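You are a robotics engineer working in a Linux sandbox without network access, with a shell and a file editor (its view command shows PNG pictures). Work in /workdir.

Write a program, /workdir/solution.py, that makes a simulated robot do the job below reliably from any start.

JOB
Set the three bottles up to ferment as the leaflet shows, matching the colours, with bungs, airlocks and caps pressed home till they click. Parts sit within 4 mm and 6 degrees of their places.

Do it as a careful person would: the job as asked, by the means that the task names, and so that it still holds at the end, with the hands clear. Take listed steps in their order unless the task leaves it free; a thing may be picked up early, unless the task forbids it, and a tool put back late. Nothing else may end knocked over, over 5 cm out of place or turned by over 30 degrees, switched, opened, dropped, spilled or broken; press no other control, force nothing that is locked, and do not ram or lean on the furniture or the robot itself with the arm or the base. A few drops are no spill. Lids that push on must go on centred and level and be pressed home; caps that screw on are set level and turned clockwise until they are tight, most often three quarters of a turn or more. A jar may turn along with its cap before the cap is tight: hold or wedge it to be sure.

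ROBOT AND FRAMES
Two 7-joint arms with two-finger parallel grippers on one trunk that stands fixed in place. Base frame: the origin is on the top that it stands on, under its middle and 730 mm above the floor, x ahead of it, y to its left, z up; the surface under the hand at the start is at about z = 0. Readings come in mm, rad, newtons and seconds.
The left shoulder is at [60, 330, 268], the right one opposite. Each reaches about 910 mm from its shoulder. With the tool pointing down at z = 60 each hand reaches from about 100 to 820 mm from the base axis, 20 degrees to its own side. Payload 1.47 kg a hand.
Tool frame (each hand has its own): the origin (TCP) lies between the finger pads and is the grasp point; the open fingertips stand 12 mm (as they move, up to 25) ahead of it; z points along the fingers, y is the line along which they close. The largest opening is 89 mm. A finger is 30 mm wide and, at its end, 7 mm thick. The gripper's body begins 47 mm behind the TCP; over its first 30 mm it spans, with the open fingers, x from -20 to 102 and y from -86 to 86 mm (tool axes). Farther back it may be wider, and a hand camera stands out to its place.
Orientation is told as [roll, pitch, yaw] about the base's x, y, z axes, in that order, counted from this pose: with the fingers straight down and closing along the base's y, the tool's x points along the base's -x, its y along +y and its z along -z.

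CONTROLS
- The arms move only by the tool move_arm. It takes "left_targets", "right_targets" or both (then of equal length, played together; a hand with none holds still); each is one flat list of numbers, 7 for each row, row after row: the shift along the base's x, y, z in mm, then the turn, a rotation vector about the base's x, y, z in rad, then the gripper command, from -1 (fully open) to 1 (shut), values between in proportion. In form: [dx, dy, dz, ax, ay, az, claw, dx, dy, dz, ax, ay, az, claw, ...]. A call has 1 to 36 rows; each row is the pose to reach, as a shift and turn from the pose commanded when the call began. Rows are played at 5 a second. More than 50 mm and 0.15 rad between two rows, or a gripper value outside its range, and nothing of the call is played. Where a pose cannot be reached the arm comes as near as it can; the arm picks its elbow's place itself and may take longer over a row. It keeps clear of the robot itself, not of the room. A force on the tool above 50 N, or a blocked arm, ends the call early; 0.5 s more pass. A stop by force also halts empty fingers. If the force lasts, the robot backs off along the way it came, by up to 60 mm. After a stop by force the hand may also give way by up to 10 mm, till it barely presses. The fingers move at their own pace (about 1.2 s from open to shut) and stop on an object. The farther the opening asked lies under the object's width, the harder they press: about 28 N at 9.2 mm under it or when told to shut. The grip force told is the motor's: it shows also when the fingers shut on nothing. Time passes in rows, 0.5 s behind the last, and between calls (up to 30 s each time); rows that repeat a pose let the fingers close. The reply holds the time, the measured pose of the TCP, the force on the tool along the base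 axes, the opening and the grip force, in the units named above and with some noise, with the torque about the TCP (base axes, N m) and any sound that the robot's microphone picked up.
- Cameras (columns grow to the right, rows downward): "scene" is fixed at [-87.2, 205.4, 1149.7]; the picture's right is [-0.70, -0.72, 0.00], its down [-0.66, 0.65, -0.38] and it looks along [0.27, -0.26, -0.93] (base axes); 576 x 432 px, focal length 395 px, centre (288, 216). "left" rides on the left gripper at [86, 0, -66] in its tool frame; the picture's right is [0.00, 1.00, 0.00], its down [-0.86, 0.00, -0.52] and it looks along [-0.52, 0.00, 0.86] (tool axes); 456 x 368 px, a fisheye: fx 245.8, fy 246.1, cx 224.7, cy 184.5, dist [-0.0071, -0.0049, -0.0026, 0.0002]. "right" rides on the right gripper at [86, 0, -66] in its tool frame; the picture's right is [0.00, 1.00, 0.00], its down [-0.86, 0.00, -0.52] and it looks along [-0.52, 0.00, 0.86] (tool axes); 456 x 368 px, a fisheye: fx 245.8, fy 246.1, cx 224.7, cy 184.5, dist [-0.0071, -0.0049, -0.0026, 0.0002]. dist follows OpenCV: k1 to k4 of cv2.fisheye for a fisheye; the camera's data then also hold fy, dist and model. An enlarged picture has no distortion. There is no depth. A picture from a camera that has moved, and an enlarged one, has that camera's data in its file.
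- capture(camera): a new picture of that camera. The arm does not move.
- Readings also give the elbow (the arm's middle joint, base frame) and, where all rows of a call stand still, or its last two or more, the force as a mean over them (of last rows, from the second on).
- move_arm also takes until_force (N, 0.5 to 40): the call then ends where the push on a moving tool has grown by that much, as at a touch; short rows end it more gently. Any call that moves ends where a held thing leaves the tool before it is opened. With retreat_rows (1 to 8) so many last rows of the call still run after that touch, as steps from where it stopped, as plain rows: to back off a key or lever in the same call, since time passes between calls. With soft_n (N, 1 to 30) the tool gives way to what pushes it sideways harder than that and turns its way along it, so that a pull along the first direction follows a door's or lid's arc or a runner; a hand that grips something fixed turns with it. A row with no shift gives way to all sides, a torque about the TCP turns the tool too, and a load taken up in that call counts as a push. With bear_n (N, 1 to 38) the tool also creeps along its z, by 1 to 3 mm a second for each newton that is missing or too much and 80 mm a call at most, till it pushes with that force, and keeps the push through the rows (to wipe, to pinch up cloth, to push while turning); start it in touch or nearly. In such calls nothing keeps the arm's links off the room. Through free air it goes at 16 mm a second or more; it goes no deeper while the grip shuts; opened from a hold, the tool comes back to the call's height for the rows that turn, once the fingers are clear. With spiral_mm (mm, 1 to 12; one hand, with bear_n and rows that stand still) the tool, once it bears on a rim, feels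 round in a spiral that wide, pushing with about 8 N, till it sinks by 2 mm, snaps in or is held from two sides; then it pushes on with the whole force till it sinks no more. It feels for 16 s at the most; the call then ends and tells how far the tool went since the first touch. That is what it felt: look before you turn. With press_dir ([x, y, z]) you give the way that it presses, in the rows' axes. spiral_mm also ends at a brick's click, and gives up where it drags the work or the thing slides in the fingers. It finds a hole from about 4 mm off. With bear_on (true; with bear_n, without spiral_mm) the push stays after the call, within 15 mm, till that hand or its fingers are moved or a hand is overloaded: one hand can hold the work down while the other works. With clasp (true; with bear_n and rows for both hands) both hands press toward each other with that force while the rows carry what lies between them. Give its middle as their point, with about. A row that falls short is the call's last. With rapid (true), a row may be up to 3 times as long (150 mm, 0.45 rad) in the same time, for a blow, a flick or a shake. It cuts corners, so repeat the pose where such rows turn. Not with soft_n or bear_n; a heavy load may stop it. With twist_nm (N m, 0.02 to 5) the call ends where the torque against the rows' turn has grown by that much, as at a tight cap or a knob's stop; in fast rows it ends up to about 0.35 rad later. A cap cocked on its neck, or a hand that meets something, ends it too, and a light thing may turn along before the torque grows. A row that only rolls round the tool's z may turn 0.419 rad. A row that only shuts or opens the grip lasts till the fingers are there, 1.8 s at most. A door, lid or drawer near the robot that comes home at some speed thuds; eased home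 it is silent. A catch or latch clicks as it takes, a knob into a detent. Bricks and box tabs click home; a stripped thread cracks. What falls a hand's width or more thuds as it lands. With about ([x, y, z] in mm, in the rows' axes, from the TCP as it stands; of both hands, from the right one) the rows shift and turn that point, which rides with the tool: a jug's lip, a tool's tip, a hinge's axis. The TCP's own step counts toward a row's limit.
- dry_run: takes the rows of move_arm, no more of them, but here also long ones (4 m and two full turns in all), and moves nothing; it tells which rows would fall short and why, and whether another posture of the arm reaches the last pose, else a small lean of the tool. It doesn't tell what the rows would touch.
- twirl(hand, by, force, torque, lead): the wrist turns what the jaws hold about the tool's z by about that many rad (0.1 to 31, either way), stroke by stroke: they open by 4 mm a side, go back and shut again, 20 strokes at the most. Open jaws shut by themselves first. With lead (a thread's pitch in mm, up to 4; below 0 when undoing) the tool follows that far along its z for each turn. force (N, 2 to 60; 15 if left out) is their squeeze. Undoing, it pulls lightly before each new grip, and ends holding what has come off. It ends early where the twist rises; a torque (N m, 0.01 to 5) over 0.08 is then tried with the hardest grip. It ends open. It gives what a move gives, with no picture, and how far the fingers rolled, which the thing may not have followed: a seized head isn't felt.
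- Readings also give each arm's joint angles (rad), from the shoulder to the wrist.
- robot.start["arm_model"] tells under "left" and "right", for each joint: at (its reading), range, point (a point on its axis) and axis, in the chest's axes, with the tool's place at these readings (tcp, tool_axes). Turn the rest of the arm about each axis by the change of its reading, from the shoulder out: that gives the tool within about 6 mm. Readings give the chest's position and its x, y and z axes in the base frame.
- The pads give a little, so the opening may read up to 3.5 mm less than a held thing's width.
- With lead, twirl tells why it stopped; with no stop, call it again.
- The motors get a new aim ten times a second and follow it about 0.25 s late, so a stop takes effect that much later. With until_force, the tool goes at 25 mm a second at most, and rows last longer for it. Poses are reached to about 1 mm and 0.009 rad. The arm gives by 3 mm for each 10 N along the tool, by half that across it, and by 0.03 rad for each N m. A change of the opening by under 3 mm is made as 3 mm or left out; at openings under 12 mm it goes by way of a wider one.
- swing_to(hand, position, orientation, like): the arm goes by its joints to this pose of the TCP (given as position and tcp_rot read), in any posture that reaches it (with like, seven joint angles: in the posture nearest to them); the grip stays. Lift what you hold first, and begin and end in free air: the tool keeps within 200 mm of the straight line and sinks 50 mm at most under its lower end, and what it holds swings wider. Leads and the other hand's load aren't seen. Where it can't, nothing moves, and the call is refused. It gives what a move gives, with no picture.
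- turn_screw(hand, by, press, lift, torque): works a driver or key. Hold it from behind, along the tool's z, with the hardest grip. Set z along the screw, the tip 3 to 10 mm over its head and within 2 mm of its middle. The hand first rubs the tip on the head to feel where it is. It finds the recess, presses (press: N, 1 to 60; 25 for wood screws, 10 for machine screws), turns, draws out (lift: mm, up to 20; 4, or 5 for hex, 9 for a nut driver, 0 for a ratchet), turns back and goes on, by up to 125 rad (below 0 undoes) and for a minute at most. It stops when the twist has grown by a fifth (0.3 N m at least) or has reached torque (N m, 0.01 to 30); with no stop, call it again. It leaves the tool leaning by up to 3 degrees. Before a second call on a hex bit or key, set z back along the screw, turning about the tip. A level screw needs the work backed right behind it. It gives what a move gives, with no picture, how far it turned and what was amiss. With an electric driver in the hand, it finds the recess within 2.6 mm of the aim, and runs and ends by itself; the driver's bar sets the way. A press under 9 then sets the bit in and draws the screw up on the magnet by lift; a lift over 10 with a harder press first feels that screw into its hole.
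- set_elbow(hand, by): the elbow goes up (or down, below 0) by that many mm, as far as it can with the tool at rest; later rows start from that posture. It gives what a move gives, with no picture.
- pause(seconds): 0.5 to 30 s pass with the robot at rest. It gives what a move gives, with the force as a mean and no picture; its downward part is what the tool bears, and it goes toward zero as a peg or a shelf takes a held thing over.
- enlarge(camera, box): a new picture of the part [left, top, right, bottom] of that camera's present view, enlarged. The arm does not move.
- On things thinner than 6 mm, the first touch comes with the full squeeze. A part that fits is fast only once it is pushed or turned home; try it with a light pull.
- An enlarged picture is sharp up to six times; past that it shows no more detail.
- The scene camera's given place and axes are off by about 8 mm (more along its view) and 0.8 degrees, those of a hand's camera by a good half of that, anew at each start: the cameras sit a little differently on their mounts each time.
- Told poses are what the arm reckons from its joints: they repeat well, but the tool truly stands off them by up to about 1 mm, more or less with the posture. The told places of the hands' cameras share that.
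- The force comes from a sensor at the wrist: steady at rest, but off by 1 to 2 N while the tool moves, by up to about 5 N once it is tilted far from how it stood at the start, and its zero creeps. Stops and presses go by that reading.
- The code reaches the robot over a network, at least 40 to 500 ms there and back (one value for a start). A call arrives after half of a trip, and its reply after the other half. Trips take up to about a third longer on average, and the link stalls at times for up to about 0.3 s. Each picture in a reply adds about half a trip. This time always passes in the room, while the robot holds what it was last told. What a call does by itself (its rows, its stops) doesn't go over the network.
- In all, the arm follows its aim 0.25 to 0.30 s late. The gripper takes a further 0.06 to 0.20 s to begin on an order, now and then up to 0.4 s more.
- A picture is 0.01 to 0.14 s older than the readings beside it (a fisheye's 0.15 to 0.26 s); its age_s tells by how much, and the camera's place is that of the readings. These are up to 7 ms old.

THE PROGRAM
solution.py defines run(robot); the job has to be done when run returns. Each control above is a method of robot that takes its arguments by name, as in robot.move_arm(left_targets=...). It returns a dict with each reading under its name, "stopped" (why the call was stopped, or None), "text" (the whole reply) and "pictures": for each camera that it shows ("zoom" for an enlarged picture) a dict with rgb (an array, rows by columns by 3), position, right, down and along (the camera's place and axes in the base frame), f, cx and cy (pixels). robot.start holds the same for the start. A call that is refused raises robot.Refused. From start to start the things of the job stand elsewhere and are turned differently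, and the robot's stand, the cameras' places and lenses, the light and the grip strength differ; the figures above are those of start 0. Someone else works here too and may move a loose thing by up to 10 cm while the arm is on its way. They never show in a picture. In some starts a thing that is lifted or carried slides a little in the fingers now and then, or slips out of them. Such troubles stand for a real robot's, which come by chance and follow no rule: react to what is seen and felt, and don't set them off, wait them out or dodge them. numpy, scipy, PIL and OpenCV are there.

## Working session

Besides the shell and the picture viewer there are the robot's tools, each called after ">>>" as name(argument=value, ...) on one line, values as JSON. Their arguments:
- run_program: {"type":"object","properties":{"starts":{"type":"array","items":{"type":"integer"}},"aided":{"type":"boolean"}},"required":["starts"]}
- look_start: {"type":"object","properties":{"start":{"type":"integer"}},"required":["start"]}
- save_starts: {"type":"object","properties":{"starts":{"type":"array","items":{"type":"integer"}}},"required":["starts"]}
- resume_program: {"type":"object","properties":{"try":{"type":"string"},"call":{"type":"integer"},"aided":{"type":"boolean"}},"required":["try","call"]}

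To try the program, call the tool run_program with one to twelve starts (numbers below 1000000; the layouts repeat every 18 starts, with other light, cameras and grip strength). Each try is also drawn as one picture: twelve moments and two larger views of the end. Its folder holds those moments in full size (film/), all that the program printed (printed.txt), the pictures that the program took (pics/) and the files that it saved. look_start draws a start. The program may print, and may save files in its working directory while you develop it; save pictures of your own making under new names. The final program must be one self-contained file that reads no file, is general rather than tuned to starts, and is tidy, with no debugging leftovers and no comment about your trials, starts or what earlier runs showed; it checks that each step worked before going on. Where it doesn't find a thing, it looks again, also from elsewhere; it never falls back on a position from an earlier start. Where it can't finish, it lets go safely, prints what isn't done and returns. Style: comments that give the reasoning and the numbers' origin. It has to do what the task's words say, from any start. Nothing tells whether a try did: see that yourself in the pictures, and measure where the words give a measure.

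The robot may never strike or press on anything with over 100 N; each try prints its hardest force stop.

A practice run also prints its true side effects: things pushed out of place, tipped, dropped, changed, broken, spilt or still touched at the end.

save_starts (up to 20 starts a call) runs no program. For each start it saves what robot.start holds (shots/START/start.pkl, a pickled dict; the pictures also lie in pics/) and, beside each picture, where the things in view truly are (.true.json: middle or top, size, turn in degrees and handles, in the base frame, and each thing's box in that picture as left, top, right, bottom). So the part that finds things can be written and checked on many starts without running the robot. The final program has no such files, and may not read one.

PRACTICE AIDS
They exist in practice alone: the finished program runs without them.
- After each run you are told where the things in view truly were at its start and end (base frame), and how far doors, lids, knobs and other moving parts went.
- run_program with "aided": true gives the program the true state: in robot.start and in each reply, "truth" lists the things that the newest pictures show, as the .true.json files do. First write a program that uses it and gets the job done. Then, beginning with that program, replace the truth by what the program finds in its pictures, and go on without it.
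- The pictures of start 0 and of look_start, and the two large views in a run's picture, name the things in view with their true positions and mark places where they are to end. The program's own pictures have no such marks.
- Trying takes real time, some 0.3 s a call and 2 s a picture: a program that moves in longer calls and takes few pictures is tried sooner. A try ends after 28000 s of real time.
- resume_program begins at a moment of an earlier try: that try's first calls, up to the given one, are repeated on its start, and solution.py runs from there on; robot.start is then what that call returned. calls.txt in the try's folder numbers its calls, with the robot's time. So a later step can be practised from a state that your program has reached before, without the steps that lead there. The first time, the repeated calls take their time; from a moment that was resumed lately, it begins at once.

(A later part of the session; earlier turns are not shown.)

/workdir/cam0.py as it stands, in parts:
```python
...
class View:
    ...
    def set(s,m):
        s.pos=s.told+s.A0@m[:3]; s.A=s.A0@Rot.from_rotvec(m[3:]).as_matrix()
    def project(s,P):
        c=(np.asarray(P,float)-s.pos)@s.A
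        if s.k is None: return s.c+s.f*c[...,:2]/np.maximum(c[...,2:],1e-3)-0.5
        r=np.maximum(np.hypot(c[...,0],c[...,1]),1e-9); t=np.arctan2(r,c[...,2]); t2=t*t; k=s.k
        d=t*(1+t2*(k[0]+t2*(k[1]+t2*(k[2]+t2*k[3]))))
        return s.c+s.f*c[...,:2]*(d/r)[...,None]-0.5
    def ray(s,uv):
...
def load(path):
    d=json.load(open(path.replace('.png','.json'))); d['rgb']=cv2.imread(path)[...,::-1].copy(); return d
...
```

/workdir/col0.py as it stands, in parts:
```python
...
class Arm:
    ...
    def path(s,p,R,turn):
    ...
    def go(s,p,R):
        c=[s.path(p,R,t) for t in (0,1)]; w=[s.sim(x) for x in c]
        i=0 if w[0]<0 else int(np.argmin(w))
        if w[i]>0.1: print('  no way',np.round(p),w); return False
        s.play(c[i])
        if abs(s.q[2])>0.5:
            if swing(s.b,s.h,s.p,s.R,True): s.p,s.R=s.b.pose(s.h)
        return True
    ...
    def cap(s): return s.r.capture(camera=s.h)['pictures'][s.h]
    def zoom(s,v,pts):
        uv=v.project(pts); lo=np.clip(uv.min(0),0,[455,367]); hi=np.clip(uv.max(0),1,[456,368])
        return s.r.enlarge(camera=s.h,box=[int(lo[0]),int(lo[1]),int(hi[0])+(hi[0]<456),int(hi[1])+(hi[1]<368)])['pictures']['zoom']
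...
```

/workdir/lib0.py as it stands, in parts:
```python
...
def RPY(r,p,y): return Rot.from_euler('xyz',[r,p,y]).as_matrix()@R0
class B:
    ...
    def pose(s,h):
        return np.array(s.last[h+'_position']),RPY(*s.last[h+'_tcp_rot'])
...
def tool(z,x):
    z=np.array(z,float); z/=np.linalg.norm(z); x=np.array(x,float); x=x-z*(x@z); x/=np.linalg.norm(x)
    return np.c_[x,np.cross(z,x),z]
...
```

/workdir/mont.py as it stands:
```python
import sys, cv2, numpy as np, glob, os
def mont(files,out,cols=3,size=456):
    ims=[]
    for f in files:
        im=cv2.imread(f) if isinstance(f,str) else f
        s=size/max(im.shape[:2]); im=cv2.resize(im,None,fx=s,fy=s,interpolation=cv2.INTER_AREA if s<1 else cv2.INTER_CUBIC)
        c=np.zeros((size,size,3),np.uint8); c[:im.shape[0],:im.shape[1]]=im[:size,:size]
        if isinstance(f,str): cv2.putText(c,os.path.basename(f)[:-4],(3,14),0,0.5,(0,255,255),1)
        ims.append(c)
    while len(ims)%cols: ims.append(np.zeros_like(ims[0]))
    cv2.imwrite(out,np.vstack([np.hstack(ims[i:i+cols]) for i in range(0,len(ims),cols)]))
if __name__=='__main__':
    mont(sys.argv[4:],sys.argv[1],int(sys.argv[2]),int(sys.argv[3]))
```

View /workdir/v/a.png

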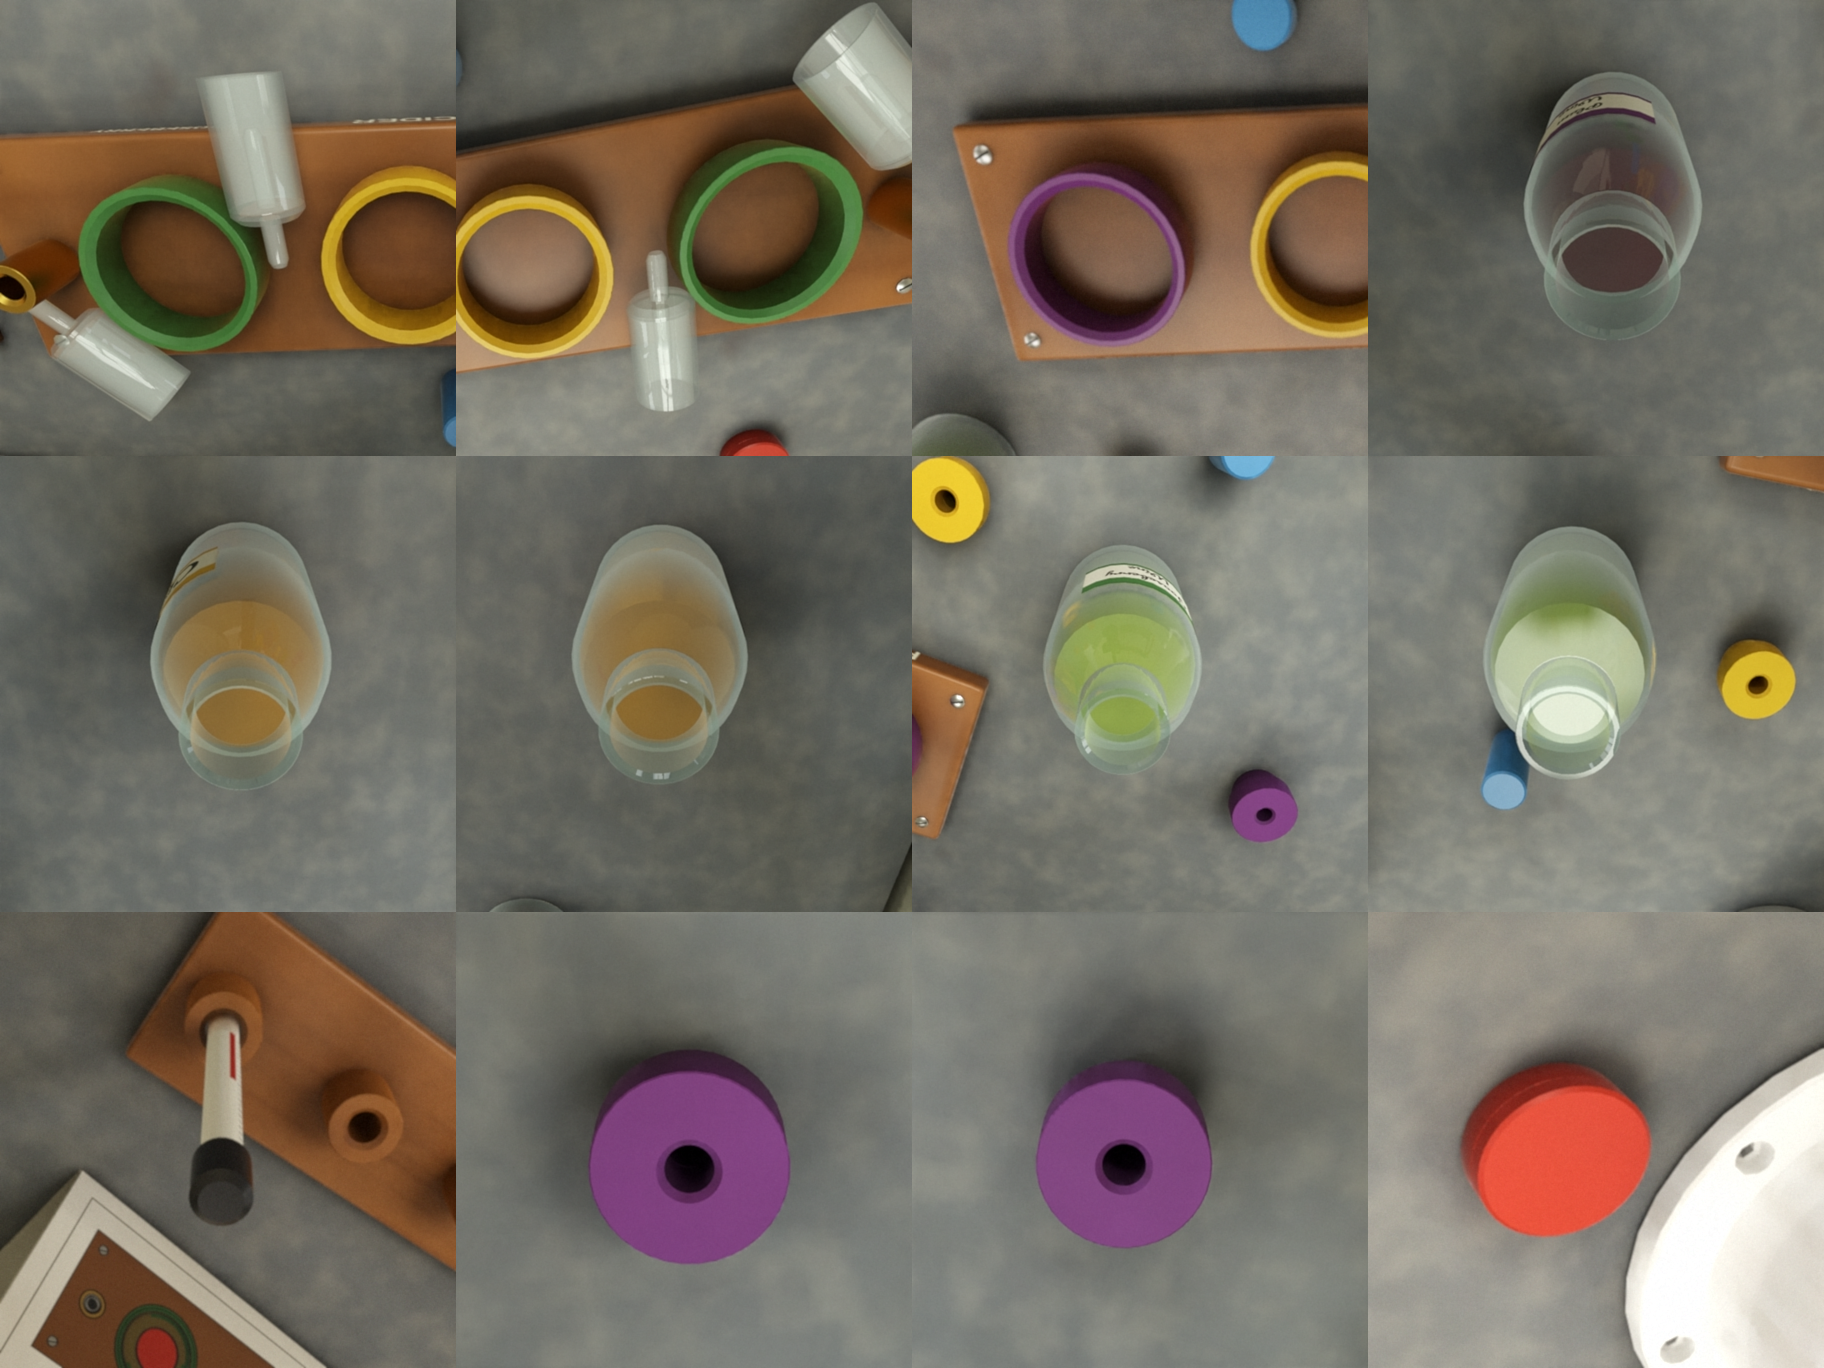

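```bash
mkdir -p /workdir/src; cd /workdir; cat > fit0.py <<'EOF'
from cam0 import *
def unit(v): return v/np.maximum(np.linalg.norm(v,axis=-1,keepdims=True),1e-9)
class Solid:
    def __init__(s,profile):
        s.pr=np.array(profile,float); s.lo=s.pr[:,1].min()-2
        s.map=np.zeros((int((np.ptp(s.pr[:,1])+4)*4)+1,int((s.pr[:,0].max()+2)*4)+1),np.uint8)
        cv2.fillPoly(s.map,[np.round((s.pr-[0,s.lo])*4*16).astype(np.int32)],1,shift=4); s.map=cv2.erode(s.map,np.ones((3,3),np.uint8))
        s.size=np.hypot(2*s.pr[:,0].max(),np.ptp(s.pr[:,1]))
    def inside(s,P):
        i=np.clip(np.round((P[...,2]-s.lo)*4).astype(int),0,s.map.shape[0]-1); j=np.minimum(np.round(np.hypot(P[...,0],P[...,1])*4).astype(int),s.map.shape[1]-1)
        return s.map[i,j]>0
    def contour(s,eye,gap=1.5):
        pr=s.pr; d=np.roll(pr,-1,0)-pr; n=unit(np.c_[d[:,1],-d[:,0]]); er=np.hypot(*eye[:2]); ea=np.arctan2(eye[1],eye[0]); out=[]
        face=lambda i,a: n[i,0]*(er*np.cos(a-ea)-pr[i,0])+n[i,1]*(eye[2]-pr[i,1])
        for i in range(len(pr)):
            if pr[i,0]>0:
                a=np.linspace(0,2*np.pi,int(2*np.pi*pr[i,0]/gap)+4,endpoint=False); f0,f1=face(i-1,a),face(i,a); k=f0*f1<0
                w=np.abs(f1[k])/(np.abs(f0[k])+np.abs(f1[k])); nn=n[i-1]*w[:,None]+n[i]*(1-w[:,None])
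                out.append(np.c_[np.full(k.sum(),i),0*w,a[k],nn])
            if abs(n[i,0])>1e-6 and pr[i,0]+pr[(i+1)%len(pr),0]>0:
                c=(pr[i,0]-n[i,1]*(eye[2]-pr[i,1])/n[i,0])/max(er,1e-6)
                if abs(c)<1:
                    L=np.linalg.norm(d[i]); m=int(L/gap*np.sqrt(1-c*c)*er/np.linalg.norm(eye-[0,0,pr[i,1]]))+1; f=(np.arange(m)+.5)/m
                    for sg in (-1,1): out.append(np.c_[np.full(m,i),f,np.full(m,ea+sg*np.arccos(c)),np.tile(n[i],(m,1))])
        c=np.vstack(out); P=s.points(c,pr); ray=unit(eye-P); t=np.arange(-s.size,s.size,1.5)
        keep=~s.inside(P[:,None]+ray[:,None]*t[:,None]).any(1)
        c=c[keep]; N=unit(np.c_[c[:,3]*np.cos(c[:,2]),c[:,3]*np.sin(c[:,2]),c[:,4]])
        return P[keep],N,c
    @staticmethod
    def points(c,pr):
        i=c[:,0].astype(int); rz=pr[i]+(np.roll(pr,-1,0)-pr)[i]*c[:,1:2]
        return np.c_[rz[:,0]*np.cos(c[:,2]),rz[:,0]*np.sin(c[:,2]),rz[:,1]]
HUE={'purple':(288,22,.25),'yellow':(46,9,.5),'green':(116,24,.25),'red':(6,8,.3),'blue':(209,14,.25)}
def member(v,c):
    h,w,s0=HUE[c]; hsv=v.hsv
    dh=np.abs((hsv[...,0]-h+180)%360-180)
    return np.clip((w*1.4-dh)/(w*.6),0,1)*np.clip((hsv[...,1]-s0*.6)/(s0*.6),0,1)
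def prep(v,g):
    v.img=cv2.GaussianBlur((v.rgb/g).astype(np.float32),(0,0),0.8); v.hsv=cv2.cvtColor(v.img,cv2.COLOR_RGB2HSV); v.m={}; return v
def samp(img,uv): return cv2.remap(img,uv[...,0].astype(np.float32),uv[...,1].astype(np.float32),cv2.INTER_LINEAR,borderMode=cv2.BORDER_REPLICATE)
def edges(v,P,N,cue,reach):
    uv=v.project(P); ray=unit(P-v.pos); T=unit(np.cross(N,ray))
    t=unit(v.project(P+T*.1)-uv); n=np.c_[t[:,1],-t[:,0]]; sc=((v.project(P+N*.1)-uv)*n).sum(1)*10; n*=np.sign(sc)[:,None]; sc=np.abs(sc)
    k=int(np.ceil(reach*np.median(sc)))+4; o=np.arange(-k,k+1)
    g=uv[:,None]+n[:,None]*o[:,None]; h,w=v.rgb.shape[:2]
    ok=(uv>3).all(1)&(uv<[w-4,h-4]).all(1)
    pr=sum(samp(v.img,g+t[:,None]*a) for a in (-1.5,0,1.5))/3
    grad=np.linalg.norm(pr[:,4:-2]-pr[:,2:-4],axis=2)
    if cue=='glass': S=grad
    elif cue=='white': b=pr.min(2); S=np.maximum(b[:,2:-4]-b[:,4:-2],0)
    else:
        if cue not in v.m: v.m[cue]=member(v,cue).astype(np.float32)
        m=samp(v.m[cue],g); S=grad*np.maximum(m[:,:-6]-m[:,6:],0)
    o=o[3:-3]; W=S*np.exp(-.5*(o/k/.7)**2); i=np.clip(W.argmax(1),1,len(o)-2); r=np.arange(len(P))
    a,b,c=S[r,i-1],S[r,i],S[r,i+1]; off=o[i]+np.clip(.5*(a-c)/np.minimum(a-2*b+c,-1e-9),-.5,.5)
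    return uv+n*off[:,None],n,np.clip(b/(.03 if cue=='glass' else .08),0,1)*ok,sc,ok
def table_grey(v):
    X,Y=np.meshgrid(np.arange(150,620,10),np.arange(-450,600,10)); P=np.c_[X.ravel(),Y.ravel(),0*X.ravel()]
    uv=np.round(v.project(P)).astype(int); h,w=v.rgb.shape[:2]
    ok=(uv[:,0]>20)&(uv[:,0]<w-20)&(uv[:,1]>0)&(uv[:,1]<(h if v.k is None else 220))&((P-v.pos)@v.A[:,2]>0)
    return np.median(v.rgb[uv[ok,1],uv[ok,0]],0)
def solve(x0,sig,model,views,reaches,verbose=False):
    """model(x) -> list of (profile, origin, R, cue, view indices); mounts set by model through side effect"""
    x=np.array(x0,float); sig=np.array(sig,float)
    for reach in reaches:
        obs=[]
        for j,(pr,o,R,cue,vi) in enumerate(model(x)):
            S=Solid(pr)
            for i in vi:
                v=views[i]; P,N,c=S.contour((v.pos-o)@R)
                if len(P)==0: continue
                uv,n,w,sc,ok=edges(v,P@R.T+o,N@R.T,cue,reach); k=w>.3
                if k.sum(): obs.append((j,i,c[k],uv[k],n[k],w[k],sc[k]))
        def res(x):
            M=model(x)
            return np.concatenate([((views[i].project(Solid.points(c,np.array(M[j][0],float))@M[j][2].T+M[j][1])-uv)*n).sum(1)/sc for j,i,c,uv,n,w,sc in obs])
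        w0=np.concatenate([o[5] for o in obs])
        r=res(x); J=np.stack([(res(x+np.eye(len(x))[k]*sig[k]*1e-3)-r)/1e-3 for k in range(len(x))],1); dx=np.zeros(len(x))
        for _ in range(6):
            e=r+J@dx; w=w0/(1+(e/max(.25,reach/4))**2)**2/1.0
            dx=np.linalg.solve(J.T@(J*w[:,None])+np.eye(len(x)),-J.T@(w*r)-(x-x0)/sig)
        x=x+dx*sig
    r=res(x); model(x)
    return x,obs,r
def draw(v,solids):
    im=cv2.resize(v.rgb[...,::-1],None,fx=2,fy=2,interpolation=cv2.INTER_CUBIC)
    for pr,o,R in solids:
        P,N,c=Solid(pr).contour((v.pos-o)@R)
        for u in v.project(P@R.T+o): cv2.circle(im,(int(round(u[0]*2+.5)),int(round(u[1]*2+.5))),1,(255,255,0),-1)
    return im
EOF
cat > /tmp/cal.py <<'EOF'
import sys; sys.path.insert(0,'/workdir')
from fit0 import *
from mont import mont
np.set_printoptions(suppress=True,precision=2,linewidth=200)
ims=[]
for run in sys.argv[1:]:
  D=pickle.load(open(run+'/data.pkl','rb'))
  for h in ('left','right'):
    g=np.median([table_grey(View(d['pic'])) for d in D['survey'] if d['hand']==h],0)
    V=[prep(View(d['pic']),g) for d in D['cal'] if d['hand']==h and d['kind']=='zoom']
    def model(x):
        for v in V: v.set(x[:6])
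        R=Rot.from_rotvec([0,0,x[9]]).as_matrix(); o=x[6:9]; sp,ro,ri,H,ch=x[10:15]
        pr=[(ri,0),(ro,0),(ro,H),(ri+ch,H),(ri,H-ch)]
        return [(pr,o+R@[0,k*sp,0],R,c,range(len(V))) for k,c in ((1,'purple'),(0,'yellow'),(-1,'green'))]
    x0=np.r_[np.zeros(6),D['tray'][:2],18,0,105,39,33,24,2]
    sig=np.r_[[4]*3,[.008]*3,5,5,3,.02,3,.01,.01,.01,.01]
    x,obs,r=solve(x0,sig,model,V,[10,7,4,3])
    sig[11:]=2,2,4,2
    x,obs,r=solve(x,sig*3,model,V,[3,2,2,1.5,1,1,1])
    print(run,h,'t',x[:3],'r deg',np.degrees(x[3:6]),'tray',x[6:9],np.degrees(x[9]).round(2),'dims',x[10:],'med',np.median(np.abs(r)).round(3),len(r))
    i=0; pv={}
    for o in obs: pv.setdefault(o[1],[]).append(r[i:i+len(o[2])]); i+=len(o[2])
    print('    per view',[np.median(np.abs(np.concatenate(v))).round(2).item() for k,v in sorted(pv.items())])
    ims+=[draw(V[i],[m[:3] for m in model(x)]) for i in (0,)]
mont(ims[:2],'v/a.png',2,800)
EOF
time python3 /tmp/cal.py runs/009_start0 runs/009_start10
```

```text
runs/009_start0 left t [0.8  2.93 0.68] r deg [0.74 0.08 0.38] tray [340.34 -49.87  18.79] -0.35 dims [105.02  37.81  32.03  25.03   2.95] med 0.118 4351
    per view [0.14, 0.16, 0.08, 0.14, 0.09, 0.09, 0.08, 0.14, 0.12, 0.17]
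runs/009_start0 right t [ 2.59 -0.3  -5.51] r deg [-0.47 -0.53  0.35] tray [339.71 -50.96  19.9 ] -1.0 dims [104.54  37.68  31.88  24.78   2.98] med 0.119 4210
    per view [0.17, 0.08, 0.09, 0.15, 0.11, 0.14, 0.16, 0.08, 0.11, 0.17]
runs/009_start10 left t [ 3.09 -4.58 -5.74] r deg [0.19 0.16 0.01] tray [390.09 199.51  18.54] -0.16 dims [105.64  38.01  32.22  24.78   2.96] med 0.175 4828
    per view [0.15, 0.16, 0.18, 0.29, 0.12, 0.15, 0.09, 0.15, 0.33, 0.34]
runs/009_start10 right t [-1.38 -1.07  5.73] r deg [-0.49 -0.01  0.37] tray [392.01 198.78  20.03] -0.45 dims [105.47  37.97  32.19  25.26   2.92] med 0.123 4454
    per view [0.41, 0.18, 0.1, 0.17, 0.08, 0.12, 0.09, 0.09, 0.08, 0.14]
real	0m5.209s
user	0m5.024s
sys	0m0.314s
```

View /workdir/v/a.png

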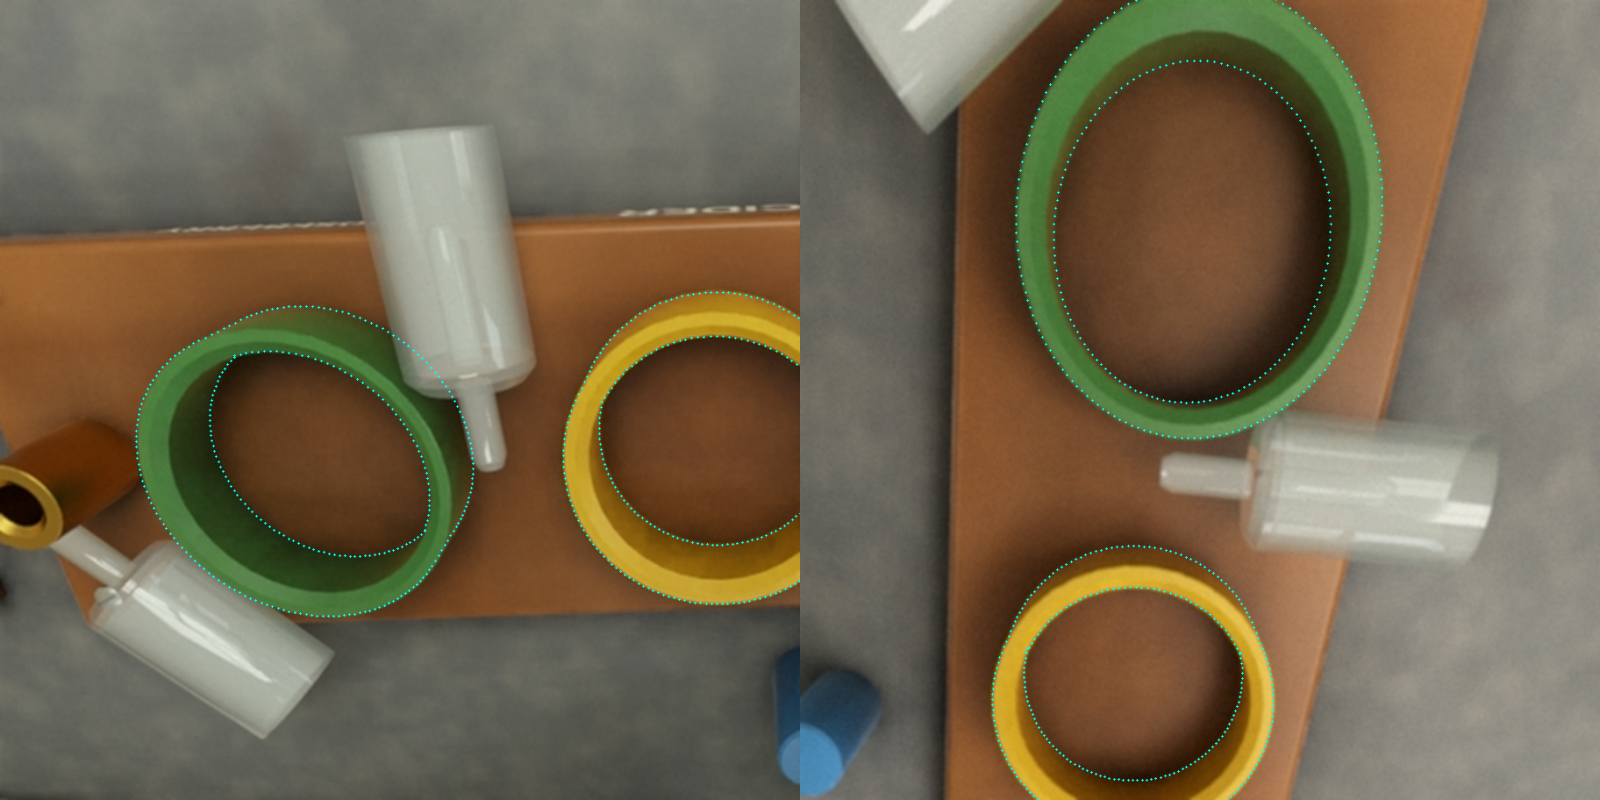

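```bash
cd /workdir
cat > exp.py <<'EOF'
from col0 import *
from fit0 import *
np.set_printoptions(suppress=True,precision=1,linewidth=200)
def tip(w): return 12+55*np.sqrt(1-((w/2-9)/55)**2)-42.04
class X(Arm):
    def lin(s,p,R=None,w=None,step=30,hold=0,tag='',**kw):
        R=s.R if R is None else R; p=np.array(p,float)
        if w is not None: s.claw=float(np.clip(1-w/44.5,-1,1))
        d=p-s.p; v=Rot.from_matrix(R@s.R.T).as_rotvec(); n=max(1,int(np.ceil(max(np.linalg.norm(d)/step,np.linalg.norm(v)/.14)))); rows=[]
        for i in list(range(1,n+1))+[n]*hold: rows+=list(d*i/n)+list(v*i/n)+[s.claw]
        s.b.last=l=s.r.move_arm(**{s.h+'_targets':[float(x) for x in rows]},**kw); s.p,s.R=p,R; h=s.h
        if l['stopped'] or kw.get('bear_n'): s.p=np.array(l[h+'_position'])
        extra={k:v for k,v in l.items() if not k.startswith(('left_','right_','chest')) and k not in('text','pictures','t','truth') and 'joints allow' not in k and v is not None}
        print(tag,'t',l['t'],'cmd',p,'at',l[h+'_position'],'w',l[h+'_width'],'g',l[h+'_grasp_force'],'F',l[h+'_wrist_force'],'M',l[h+'_ft_torque'],extra)
        return l
    def shot(s,P,m,tag):
        v=View(s.cap()); P=np.array(P,float); m=np.ones(3)*m
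        pic=s.zoom(v,[P+m*[x,y,z] for x in (-1,1) for y in (-1,1) for z in (-1,1)])
        SH[tag]=dict(pic=pic,hand=s.h,poses={h:s.b.pose(h) for h in('left','right')},w={h:s.b.last[h+'_width'] for h in('left','right')},P=P)
        pickle.dump(SH,open('shots.pkl','wb'))
SH={}
def show(l,names):
    for t in l.get('truth',[]):
        if any(n in t['name'] for n in names): print('    ',t['name'],t['centre'],t['tilt'],t['foot_top_z'])
EOF
cat > solution.py <<'EOF'
import sys; sys.path.insert(0,'/workdir')
from exp import *
def run(robot):
    b=B(robot); L,R=X(b,'left'),X(b,'right'); ring=np.array([340.8,54.8,0])
    R.go([380,-330,330],RPY(0,0,1.5)); R.go([330,-110,240],tool([0,.857,-.515],[0,-.515,-.857]))
    Rd=RPY(0,0,1.0); B0=np.array([511,117,0.])
    L.go(B0+[0,0,240],Rd); L.lin(L.p,w=62,hold=2)
    L.lin(B0+[0,0,133+24],step=20,until_force=8); L.lin(L.p,w=0,tag='grip'); L.lin(B0+[0,0,133+24+55],step=15,hold=3,tag='lift')
    L.shot(L.p-[0,0,40],50,'bottle_hand')
    L.lin(ring+[0,0,212],hold=2); R.shot(ring+[0,0,130],[35,35,80],'bottle_side')
    L.lin(ring+[0,0,170],step=4,until_force=5,tag='down'); L.lin(L.p,hold=3); L.lin(L.p,w=62); L.lin(ring+[0,0,280])
    R.shot(ring+[0,0,140],35,'neck_side')
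    B1=np.array([294,287,0.]); L.go(B1+[0,0,280],Rd); L.lin(B1+[0,0,100],w=56); L.lin(B1+[0,0,21+24],step=15,until_force=8); L.lin(L.p,w=0,tag='grip')
    L.lin(B1+[0,0,240],hold=2,tag='lift'); L.shot(L.p-[0,0,30],25,'bung_hand')
    Rd=RPY(0,0,1.57); L.go(ring+[0,0,230],Rd); L.lin(L.p,hold=2); R.shot(ring+[0,0,190],35,'bung_side'); L.shot(ring+[0,0,175],35,'bung_over')
    L.lin(ring+[0,0,185],step=3,until_force=4,tag='touch'); L.lin(L.p,hold=2);R.shot(ring+[0,0,175],30,'bung_touch')
    for i in range(9): 
        l=L.lin(L.p-[0,0,1.5],hold=2,tag='push')
        if l['left_wrist_force'][2]>40: break
    R.shot(ring+[0,0,175],30,'bung_home')
    L.lin(L.p,w=60); L.lin(ring+[0,0,280]); R.shot(ring+[0,0,170],30,'bung_free'); show(robot.capture(camera='right'),['plum','purple'])
EOF
```

```text
(no output)
```

>>> run_program(starts=[0], aided=true)

```text
start 0: the program ran to its end; ended at 64 s after 51 calls; force stops 0; side effects: none; picture: runs/010_start0/film.png
truly, at the start (base frame, mm): plum wine bottle middle [511.0, 117.0, 75.0], turned 16.0 degrees; airlock float middle [276.0, -287.0, 24.0], turned 114.0 degrees; cider bottle middle [562.0, 345.0, 75.0], turned 63.0 degrees; airlock float middle [132.0, 186.0, 24.0], turned -118.0 degrees; gooseberry wine bottle middle [220.0, 167.0, 75.0], turned -90.0 degrees; airlock float middle [429.0, -25.0, 24.0], turned 80.0 degrees; thermometer middle [362.0, -478.0, 84.0], turned -88.0 degrees; purple bung middle [294.0, 287.0, 15.0], turned -39.0 degrees; airlock middle [245.0, -476.0, 16.0], turned -13.0 degrees; dust cap middle [186.0, -169.0, 8.0], turned 47.0 degrees; yellow bung middle [201.0, 75.0, 15.0], turned 17.0 degrees; airlock middle [302.0, -110.0, 34.0], turned 88.0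 degrees; dust cap middle [69.0, -62.0, 8.0], turned 95.0 degrees; green bung middle [467.0, 31.0, 15.0], turned -120.0 degrees; airlock middle [381.0, -204.0, 34.0], turned -78.0 degrees; dust cap middle [85.0, -237.0, 8.0], turned -38.0 degrees
truly, at the end (base frame, mm): plum wine bottle middle [341.0, 55.0, 93.0], turned 16.0 degrees; airlock float middle [276.0, -287.0, 24.0], turned 114.0 degrees; cider bottle middle [562.0, 345.0, 75.0], turned 63.0 degrees; airlock float middle [132.0, 186.0, 24.0], turned -118.0 degrees; gooseberry wine bottle middle [220.0, 167.0, 75.0], turned -90.0 degrees; airlock float middle [429.0, -25.0, 24.0], turned 80.0 degrees; purple bung middle [341.0, 55.0, 170.0], turned -2.0 degrees; airlock middle [245.0, -476.0, 16.0], turned -13.0 degrees; dust cap middle [186.0, -169.0, 8.0], turned 47.0 degrees; yellow bung middle [201.0, 75.0, 15.0], turned 17.0 degrees; airlock middle [302.0, -110.0, 34.0], turned 88.0 degrees; dust cap middle [69.0, -62.0, 8.0], turned 95.0 degrees; green bung middle [467.0, 31.0, 15.0], turned -120.0 degrees; airlock middle [381.0, -204.0, 34.0], turned -78.0 degrees; dust cap middle [85.0, -237.0, 8.0], turned -38.0 degrees; leaflet middle [571.0, -288.0, 133.0], turned -97.0 degrees
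87.1, 100.2] w 56.1 g 0.2 F [-0.4, 0.1, -0.1] M [-0.02, -0.06, 0.01] {}
 t 34.1 cmd [294. 287.  45.] at [294.4, 287.0, 44.8] w 56.1 g 0.0 F [-0.3, 0.1, -0.1] M [0.0, -0.05, 0.01] {}
grip t 36.1 cmd [294. 287.  45.] at [294.5, 287.0, 45.2] w 33.9 g 25.4 F [-0.3, 0.1, 0.3] M [-0.01, -0.03, 0.0] {}
lift t 38.6 cmd [294. 287. 240.] at [294.0, 286.9, 240.2] w 33.9 g 25.1 F [-0.2, 0.0, -0.4] M [-0.01, -0.04, 0.0] {}
 t 43.8 cmd [340.8  54.8 230. ] at [341.2, 55.1, 229.9] w 33.9 g 25.3 F [-0.2, 0.2, -0.2] M [-0.02, -0.04, 0.0] {}
touch t 47.3 cmd [340.8  54.8 185. ] at [341.2, 54.9, 200.3] w 37.5 g 27.5 F [-0.5, 0.3, 0.0] M [-0.01, -0.03, 0.01] {'stopped': "stopped in row 12 (left hand): the force on the tool changed by as much as was asked; the commanded pose now lies on the row's line, as far along as the tool got", 'stopped in row 12 (left hand)': "the force on the tool changed by as much as was asked; the commanded pose now lies on the row's line, as far along as the tool got"}
 t 48.6 cmd [341.2  54.9 200.3] at [341.2, 54.9, 200.3] w 37.5 g 27.8 F [-0.4, 0.1, 0.0] M [0.01, -0.02, 0.0] {}
push t 50.1 cmd [341.2  54.9 198.8] at [341.2, 54.9, 200.2] w 37.5 g 28.0 F [-0.8, 0.3, 2.4] M [0.0, -0.04, 0.0] {}
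push t 51.3 cmd [341.2  54.9 197.3] at [341.5, 54.7, 200.2] w 37.5 g 27.5 F [-1.9, 1.3, 6.3] M [0.04, -0.02, 0.01] {}
push t 52.6 cmd [341.2  54.9 195.8] at [341.7, 54.4, 200.2] w 37.5 g 27.8 F [-2.3, 1.7, 8.3] M [0.05, 0.03, 0.0] {}
push t 53.8 cmd [341.2  54.9 194.3] at [341.9, 54.2, 200.2] w 37.5 g 28.3 F [-2.8, 2.0, 11.5] M [0.1, 0.08, 0.0] {}
push t 55.1 cmd [341.2  54.9 192.8] at [342.0, 54.0, 200.3] w 37.5 g 27.7 F [-3.3, 2.3, 13.4] M [0.1, 0.1, 0.0] {}
push t 56.3 cmd [341.2  54.9 191.3] at [342.4, 53.3, 200.3] w 37.5 g 28.5 F [-3.8, 2.7, 16.9] M [0.08, 0.17, -0.01] {}
push t 57.6 cmd [341.2  54.9 189.8] at [342.4, 53.0, 200.3] w 37.5 g 27.8 F [-4.0, 2.8, 18.4] M [0.07, 0.16, -0.01] {}
push t 58.8 cmd [341.2  54.9 188.3] at [343.2, 52.5, 200.0] w 37.5 g 27.5 F [-4.2, 2.8, 21.3] M [0.07, 0.1, -0.01] {}
push t 60.0 cmd [341.2  54.9 186.8] at [343.3, 52.3, 199.9] w 37.5 g 28.2 F [-4.1, 2.9, 22.8] M [0.06, 0.11, -0.01] {}
 t 62.5 cmd [341.2  54.9 186.8] at [342.9, 52.8, 200.0] w 59.7 g 0.0 F [-0.2, 0.2, 0.0] M [-0.03, -0.04, 0.0] {}
 t 63.9 cmd [340.8  54.8 280. ] at [340.3, 55.2, 280.2] w 59.7 g 0.3 F [-0.1, 0.2, 0.0] M [-0.02, -0.02, -0.01] {}
     plum wine bottle [341.0, 55.0, 93.0] 0 [18.0, 168.0]
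     purple bung [341.0, 55.0, 170.0] 0 [155.0, 185.0]
```

```bash
cd /workdir; cat > shw.py <<'EOF'
import sys,glob,pickle,cv2
from mont import mont
d=sorted(glob.glob('runs/*'))[-1]; S=pickle.load(open(d+'/shots.pkl','rb')); ims=[]
for k,s in S.items():
    if len(sys.argv)>1 and k not in sys.argv[1:]: continue
    im=s['pic']['rgb'][...,::-1].copy(); cv2.putText(im,k,(3,16),0,.6,(0,255,255),1); ims.append(im)
mont(ims,'v/a.png',4,456)
EOF
python3 shw.py; cut -c1-250 $(ls -d runs/* | tail -1)/printed.txt | head -18
```

```text
 t 9.3 cmd [511. 117. 240.] at [511.5, 117.2, 240.3] w 62.1 g 0.1 F [-0.3, 0.1, 0.0] M [-0.01, -0.05, 0.0] {}
 t 13.2 cmd [511. 117. 157.] at [511.2, 117.6, 157.1] w 62.1 g 0.1 F [-0.3, 0.0, 0.1] M [0.0, -0.05, 0.0] {}
grip t 14.7 cmd [511. 117. 157.] at [511.2, 117.6, 157.0] w 37.2 g 27.7 F [0.3, -0.4, 0.4] M [0.01, -0.04, 0.0] {}
lift t 16.7 cmd [511. 117. 212.] at [511.0, 117.3, 211.9] w 37.2 g 28.2 F [-0.2, -0.1, -4.7] M [0.01, -0.04, 0.0] {}
 t 19.4 cmd [340.8  54.8 212. ] at [340.4, 55.1, 211.9] w 37.2 g 27.7 F [-0.1, 0.2, -4.7] M [-0.02, -0.01, -0.01] {}
down t 22.7 cmd [340.8  54.8 170. ] at [340.5, 55.0, 175.0] w 37.2 g 27.8 F [0.0, 0.1, -2.7] M [0.04, -0.02, 0.0] {'stopped': "stopped in row 11 (left hand): the force on the tool changed by as much as was asked; the commanded pose now lies on the ro
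 t 24.1 cmd [340.5  55.  175. ] at [340.5, 55.0, 175.0] w 37.2 g 28.0 F [-0.1, 0.2, -3.0] M [0.02, -0.03, 0.0] {}
 t 25.6 cmd [340.5  55.  175. ] at [340.5, 55.0, 175.0] w 62.1 g 0.1 F [-0.1, 0.0, 0.0] M [0.0, -0.02, -0.01] {}
 t 27.1 cmd [340.8  54.8 280. ] at [340.5, 54.9, 280.4] w 62.1 g 0.1 F [-0.1, 0.1, 0.0] M [-0.01, -0.03, -0.01] {}
 t 31.2 cmd [294. 287. 100.] at [294.4, 287.1, 100.2] w 56.1 g 0.2 F [-0.4, 0.1, -0.1] M [-0.02, -0.06, 0.01] {}
 t 34.1 cmd [294. 287.  45.] at [294.4, 287.0, 44.8] w 56.1 g 0.0 F [-0.3, 0.1, -0.1] M [0.0, -0.05, 0.01] {}
grip t 36.1 cmd [294. 287.  45.] at [294.5, 287.0, 45.2] w 33.9 g 25.4 F [-0.3, 0.1, 0.3] M [-0.01, -0.03, 0.0] {}
lift t 38.6 cmd [294. 287. 240.] at [294.0, 286.9, 240.2] w 33.9 g 25.1 F [-0.2, 0.0, -0.4] M [-0.01, -0.04, 0.0] {}
 t 43.8 cmd [340.8  54.8 230. ] at [341.2, 55.1, 229.9] w 33.9 g 25.3 F [-0.2, 0.2, -0.2] M [-0.02, -0.04, 0.0] {}
touch t 47.3 cmd [340.8  54.8 185. ] at [341.2, 54.9, 200.3] w 37.5 g 27.5 F [-0.5, 0.3, 0.0] M [-0.01, -0.03, 0.01] {'stopped': "stopped in row 12 (left hand): the force on the tool changed by as much as was asked; the commanded pose now lies on the
 t 48.6 cmd [341.2  54.9 200.3] at [341.2, 54.9, 200.3] w 37.5 g 27.8 F [-0.4, 0.1, 0.0] M [0.01, -0.02, 0.0] {}
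push t 50.1 cmd [341.2  54.9 198.8] at [341.2, 54.9, 200.2] w 37.5 g 28.0 F [-0.8, 0.3, 2.4] M [0.0, -0.04, 0.0] {}
push t 51.3 cmd [341.2  54.9 197.3] at [341.5, 54.7, 200.2] w 37.5 g 27.5 F [-1.9, 1.3, 6.3] M [0.04, -0.02, 0.01] {}
```

View /workdir/v/a.png

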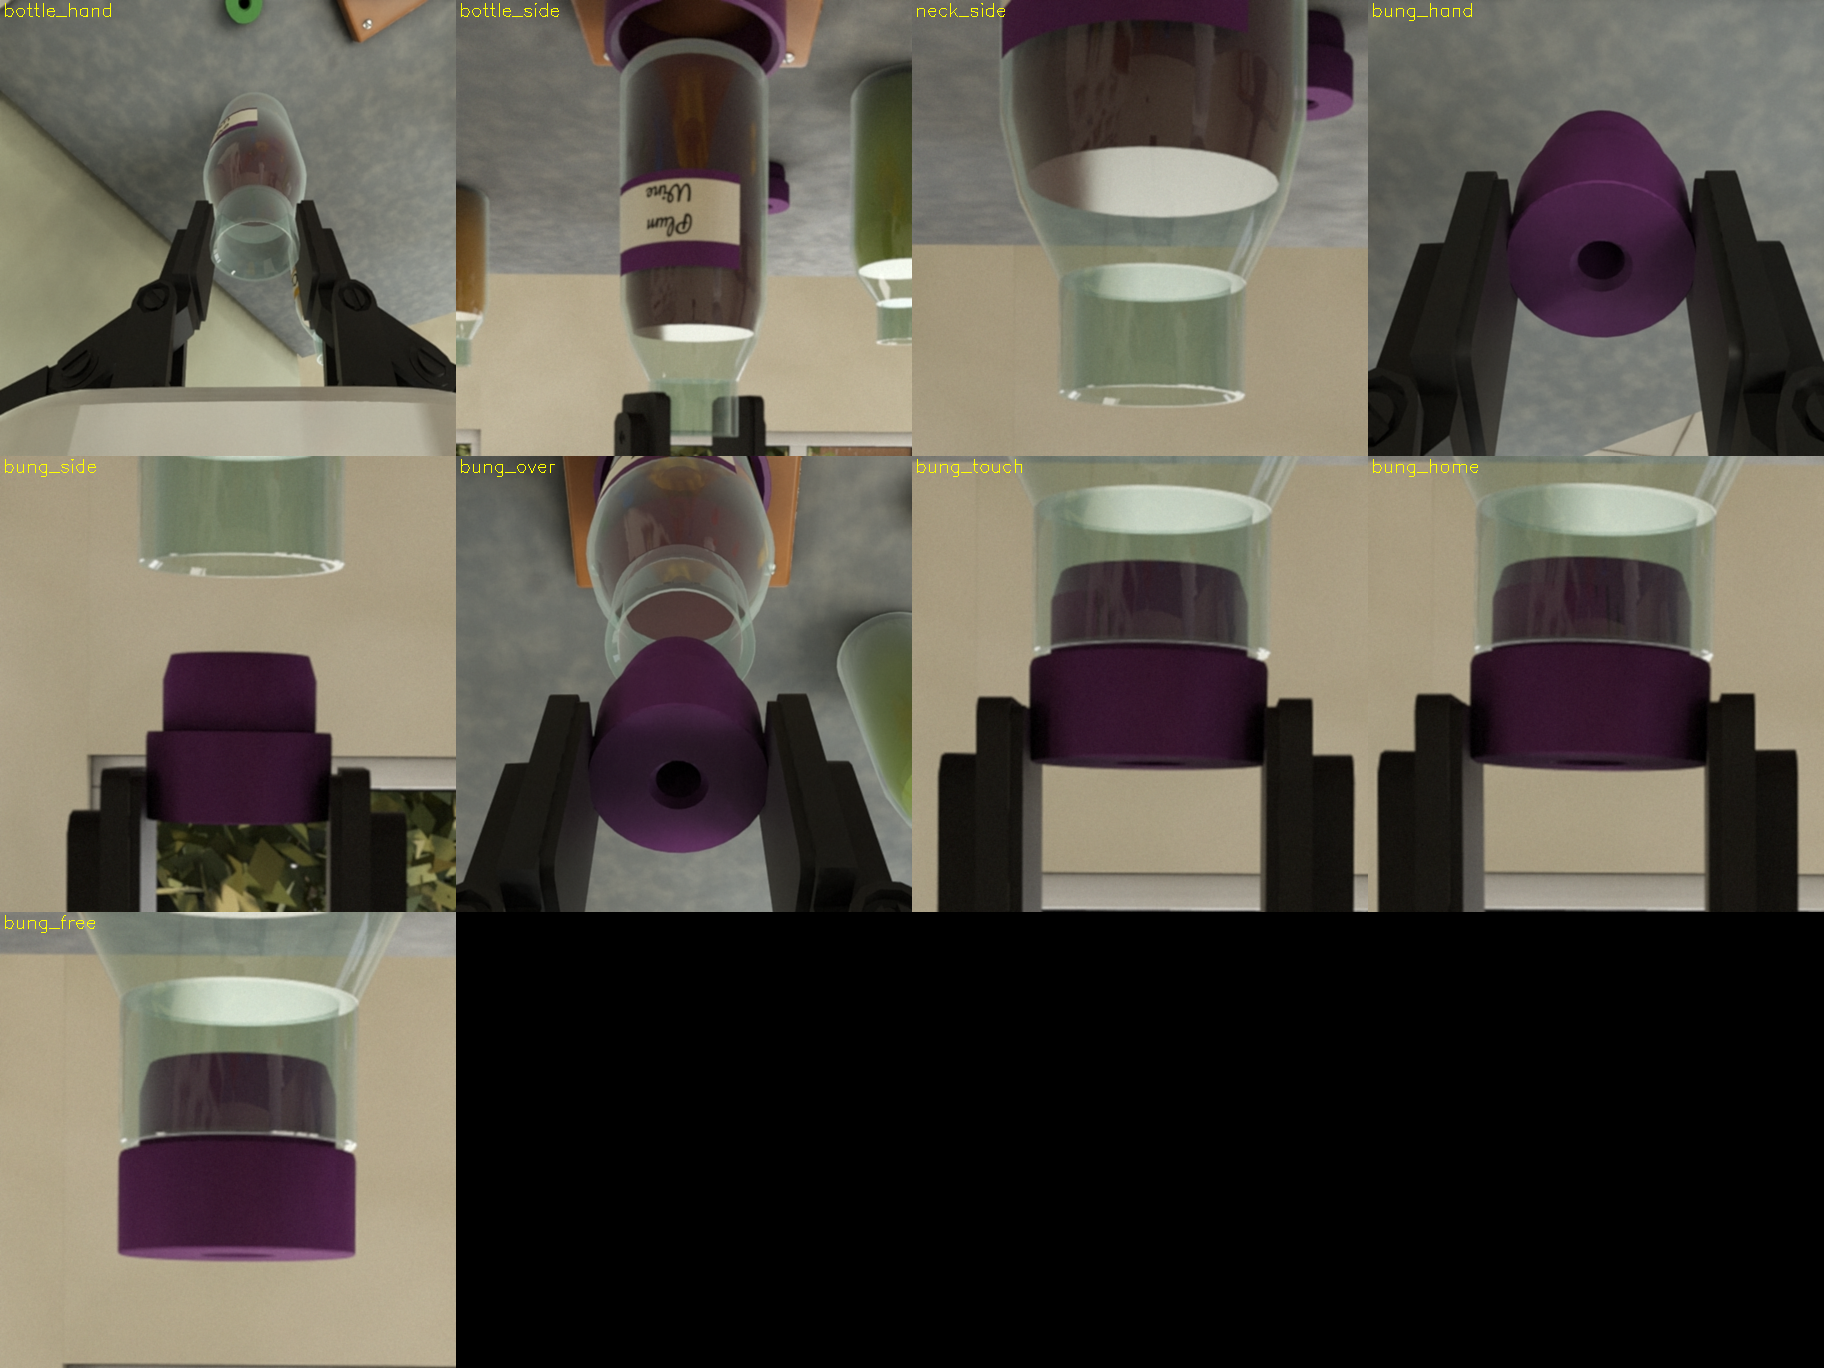

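```bash
cd /workdir
grep -n . runs/010_start0/calls.txt | sed -n 30,38p
cat > solution.py <<'EOF'
import sys; sys.path.insert(0,'/workdir')
from exp import *
def run(robot):
    b=B(robot); L,R=X(b,'left'),X(b,'right'); ring=np.array([340.8,54.8,0]); L.claw=1
    for f in (15,25,32,38):
        l=L.lin(L.p,hold=8,bear_n=f,tag='bear%d'%f)
    print(l['text'][:300])
    R.shot(ring+[0,0,175],30,'bung_home')
    L.lin(L.p,w=60); L.lin(ring+[0,0,280]); show(robot.capture(camera='right'),['plum','purple'])
    L.go([400,300,330],RPY(0,0,1.57))
    R.go([330,-300,330],RPY(0,0,1.57)); R.shot([245,-476,16],50,'al')
    c=np.array([245,-476,16.]); show(robot.capture(camera='right'),['airlock'])
EOF
```

```text
30:30 44.1 s capture
31:31 44.2 s enlarge
32:32 47.3 s move_arm
33:33 48.6 s move_arm
34:34 48.6 s capture
35:35 48.8 s enlarge
36:36 50.1 s move_arm
37:37 51.3 s move_arm
38:38 52.6 s move_arm
```

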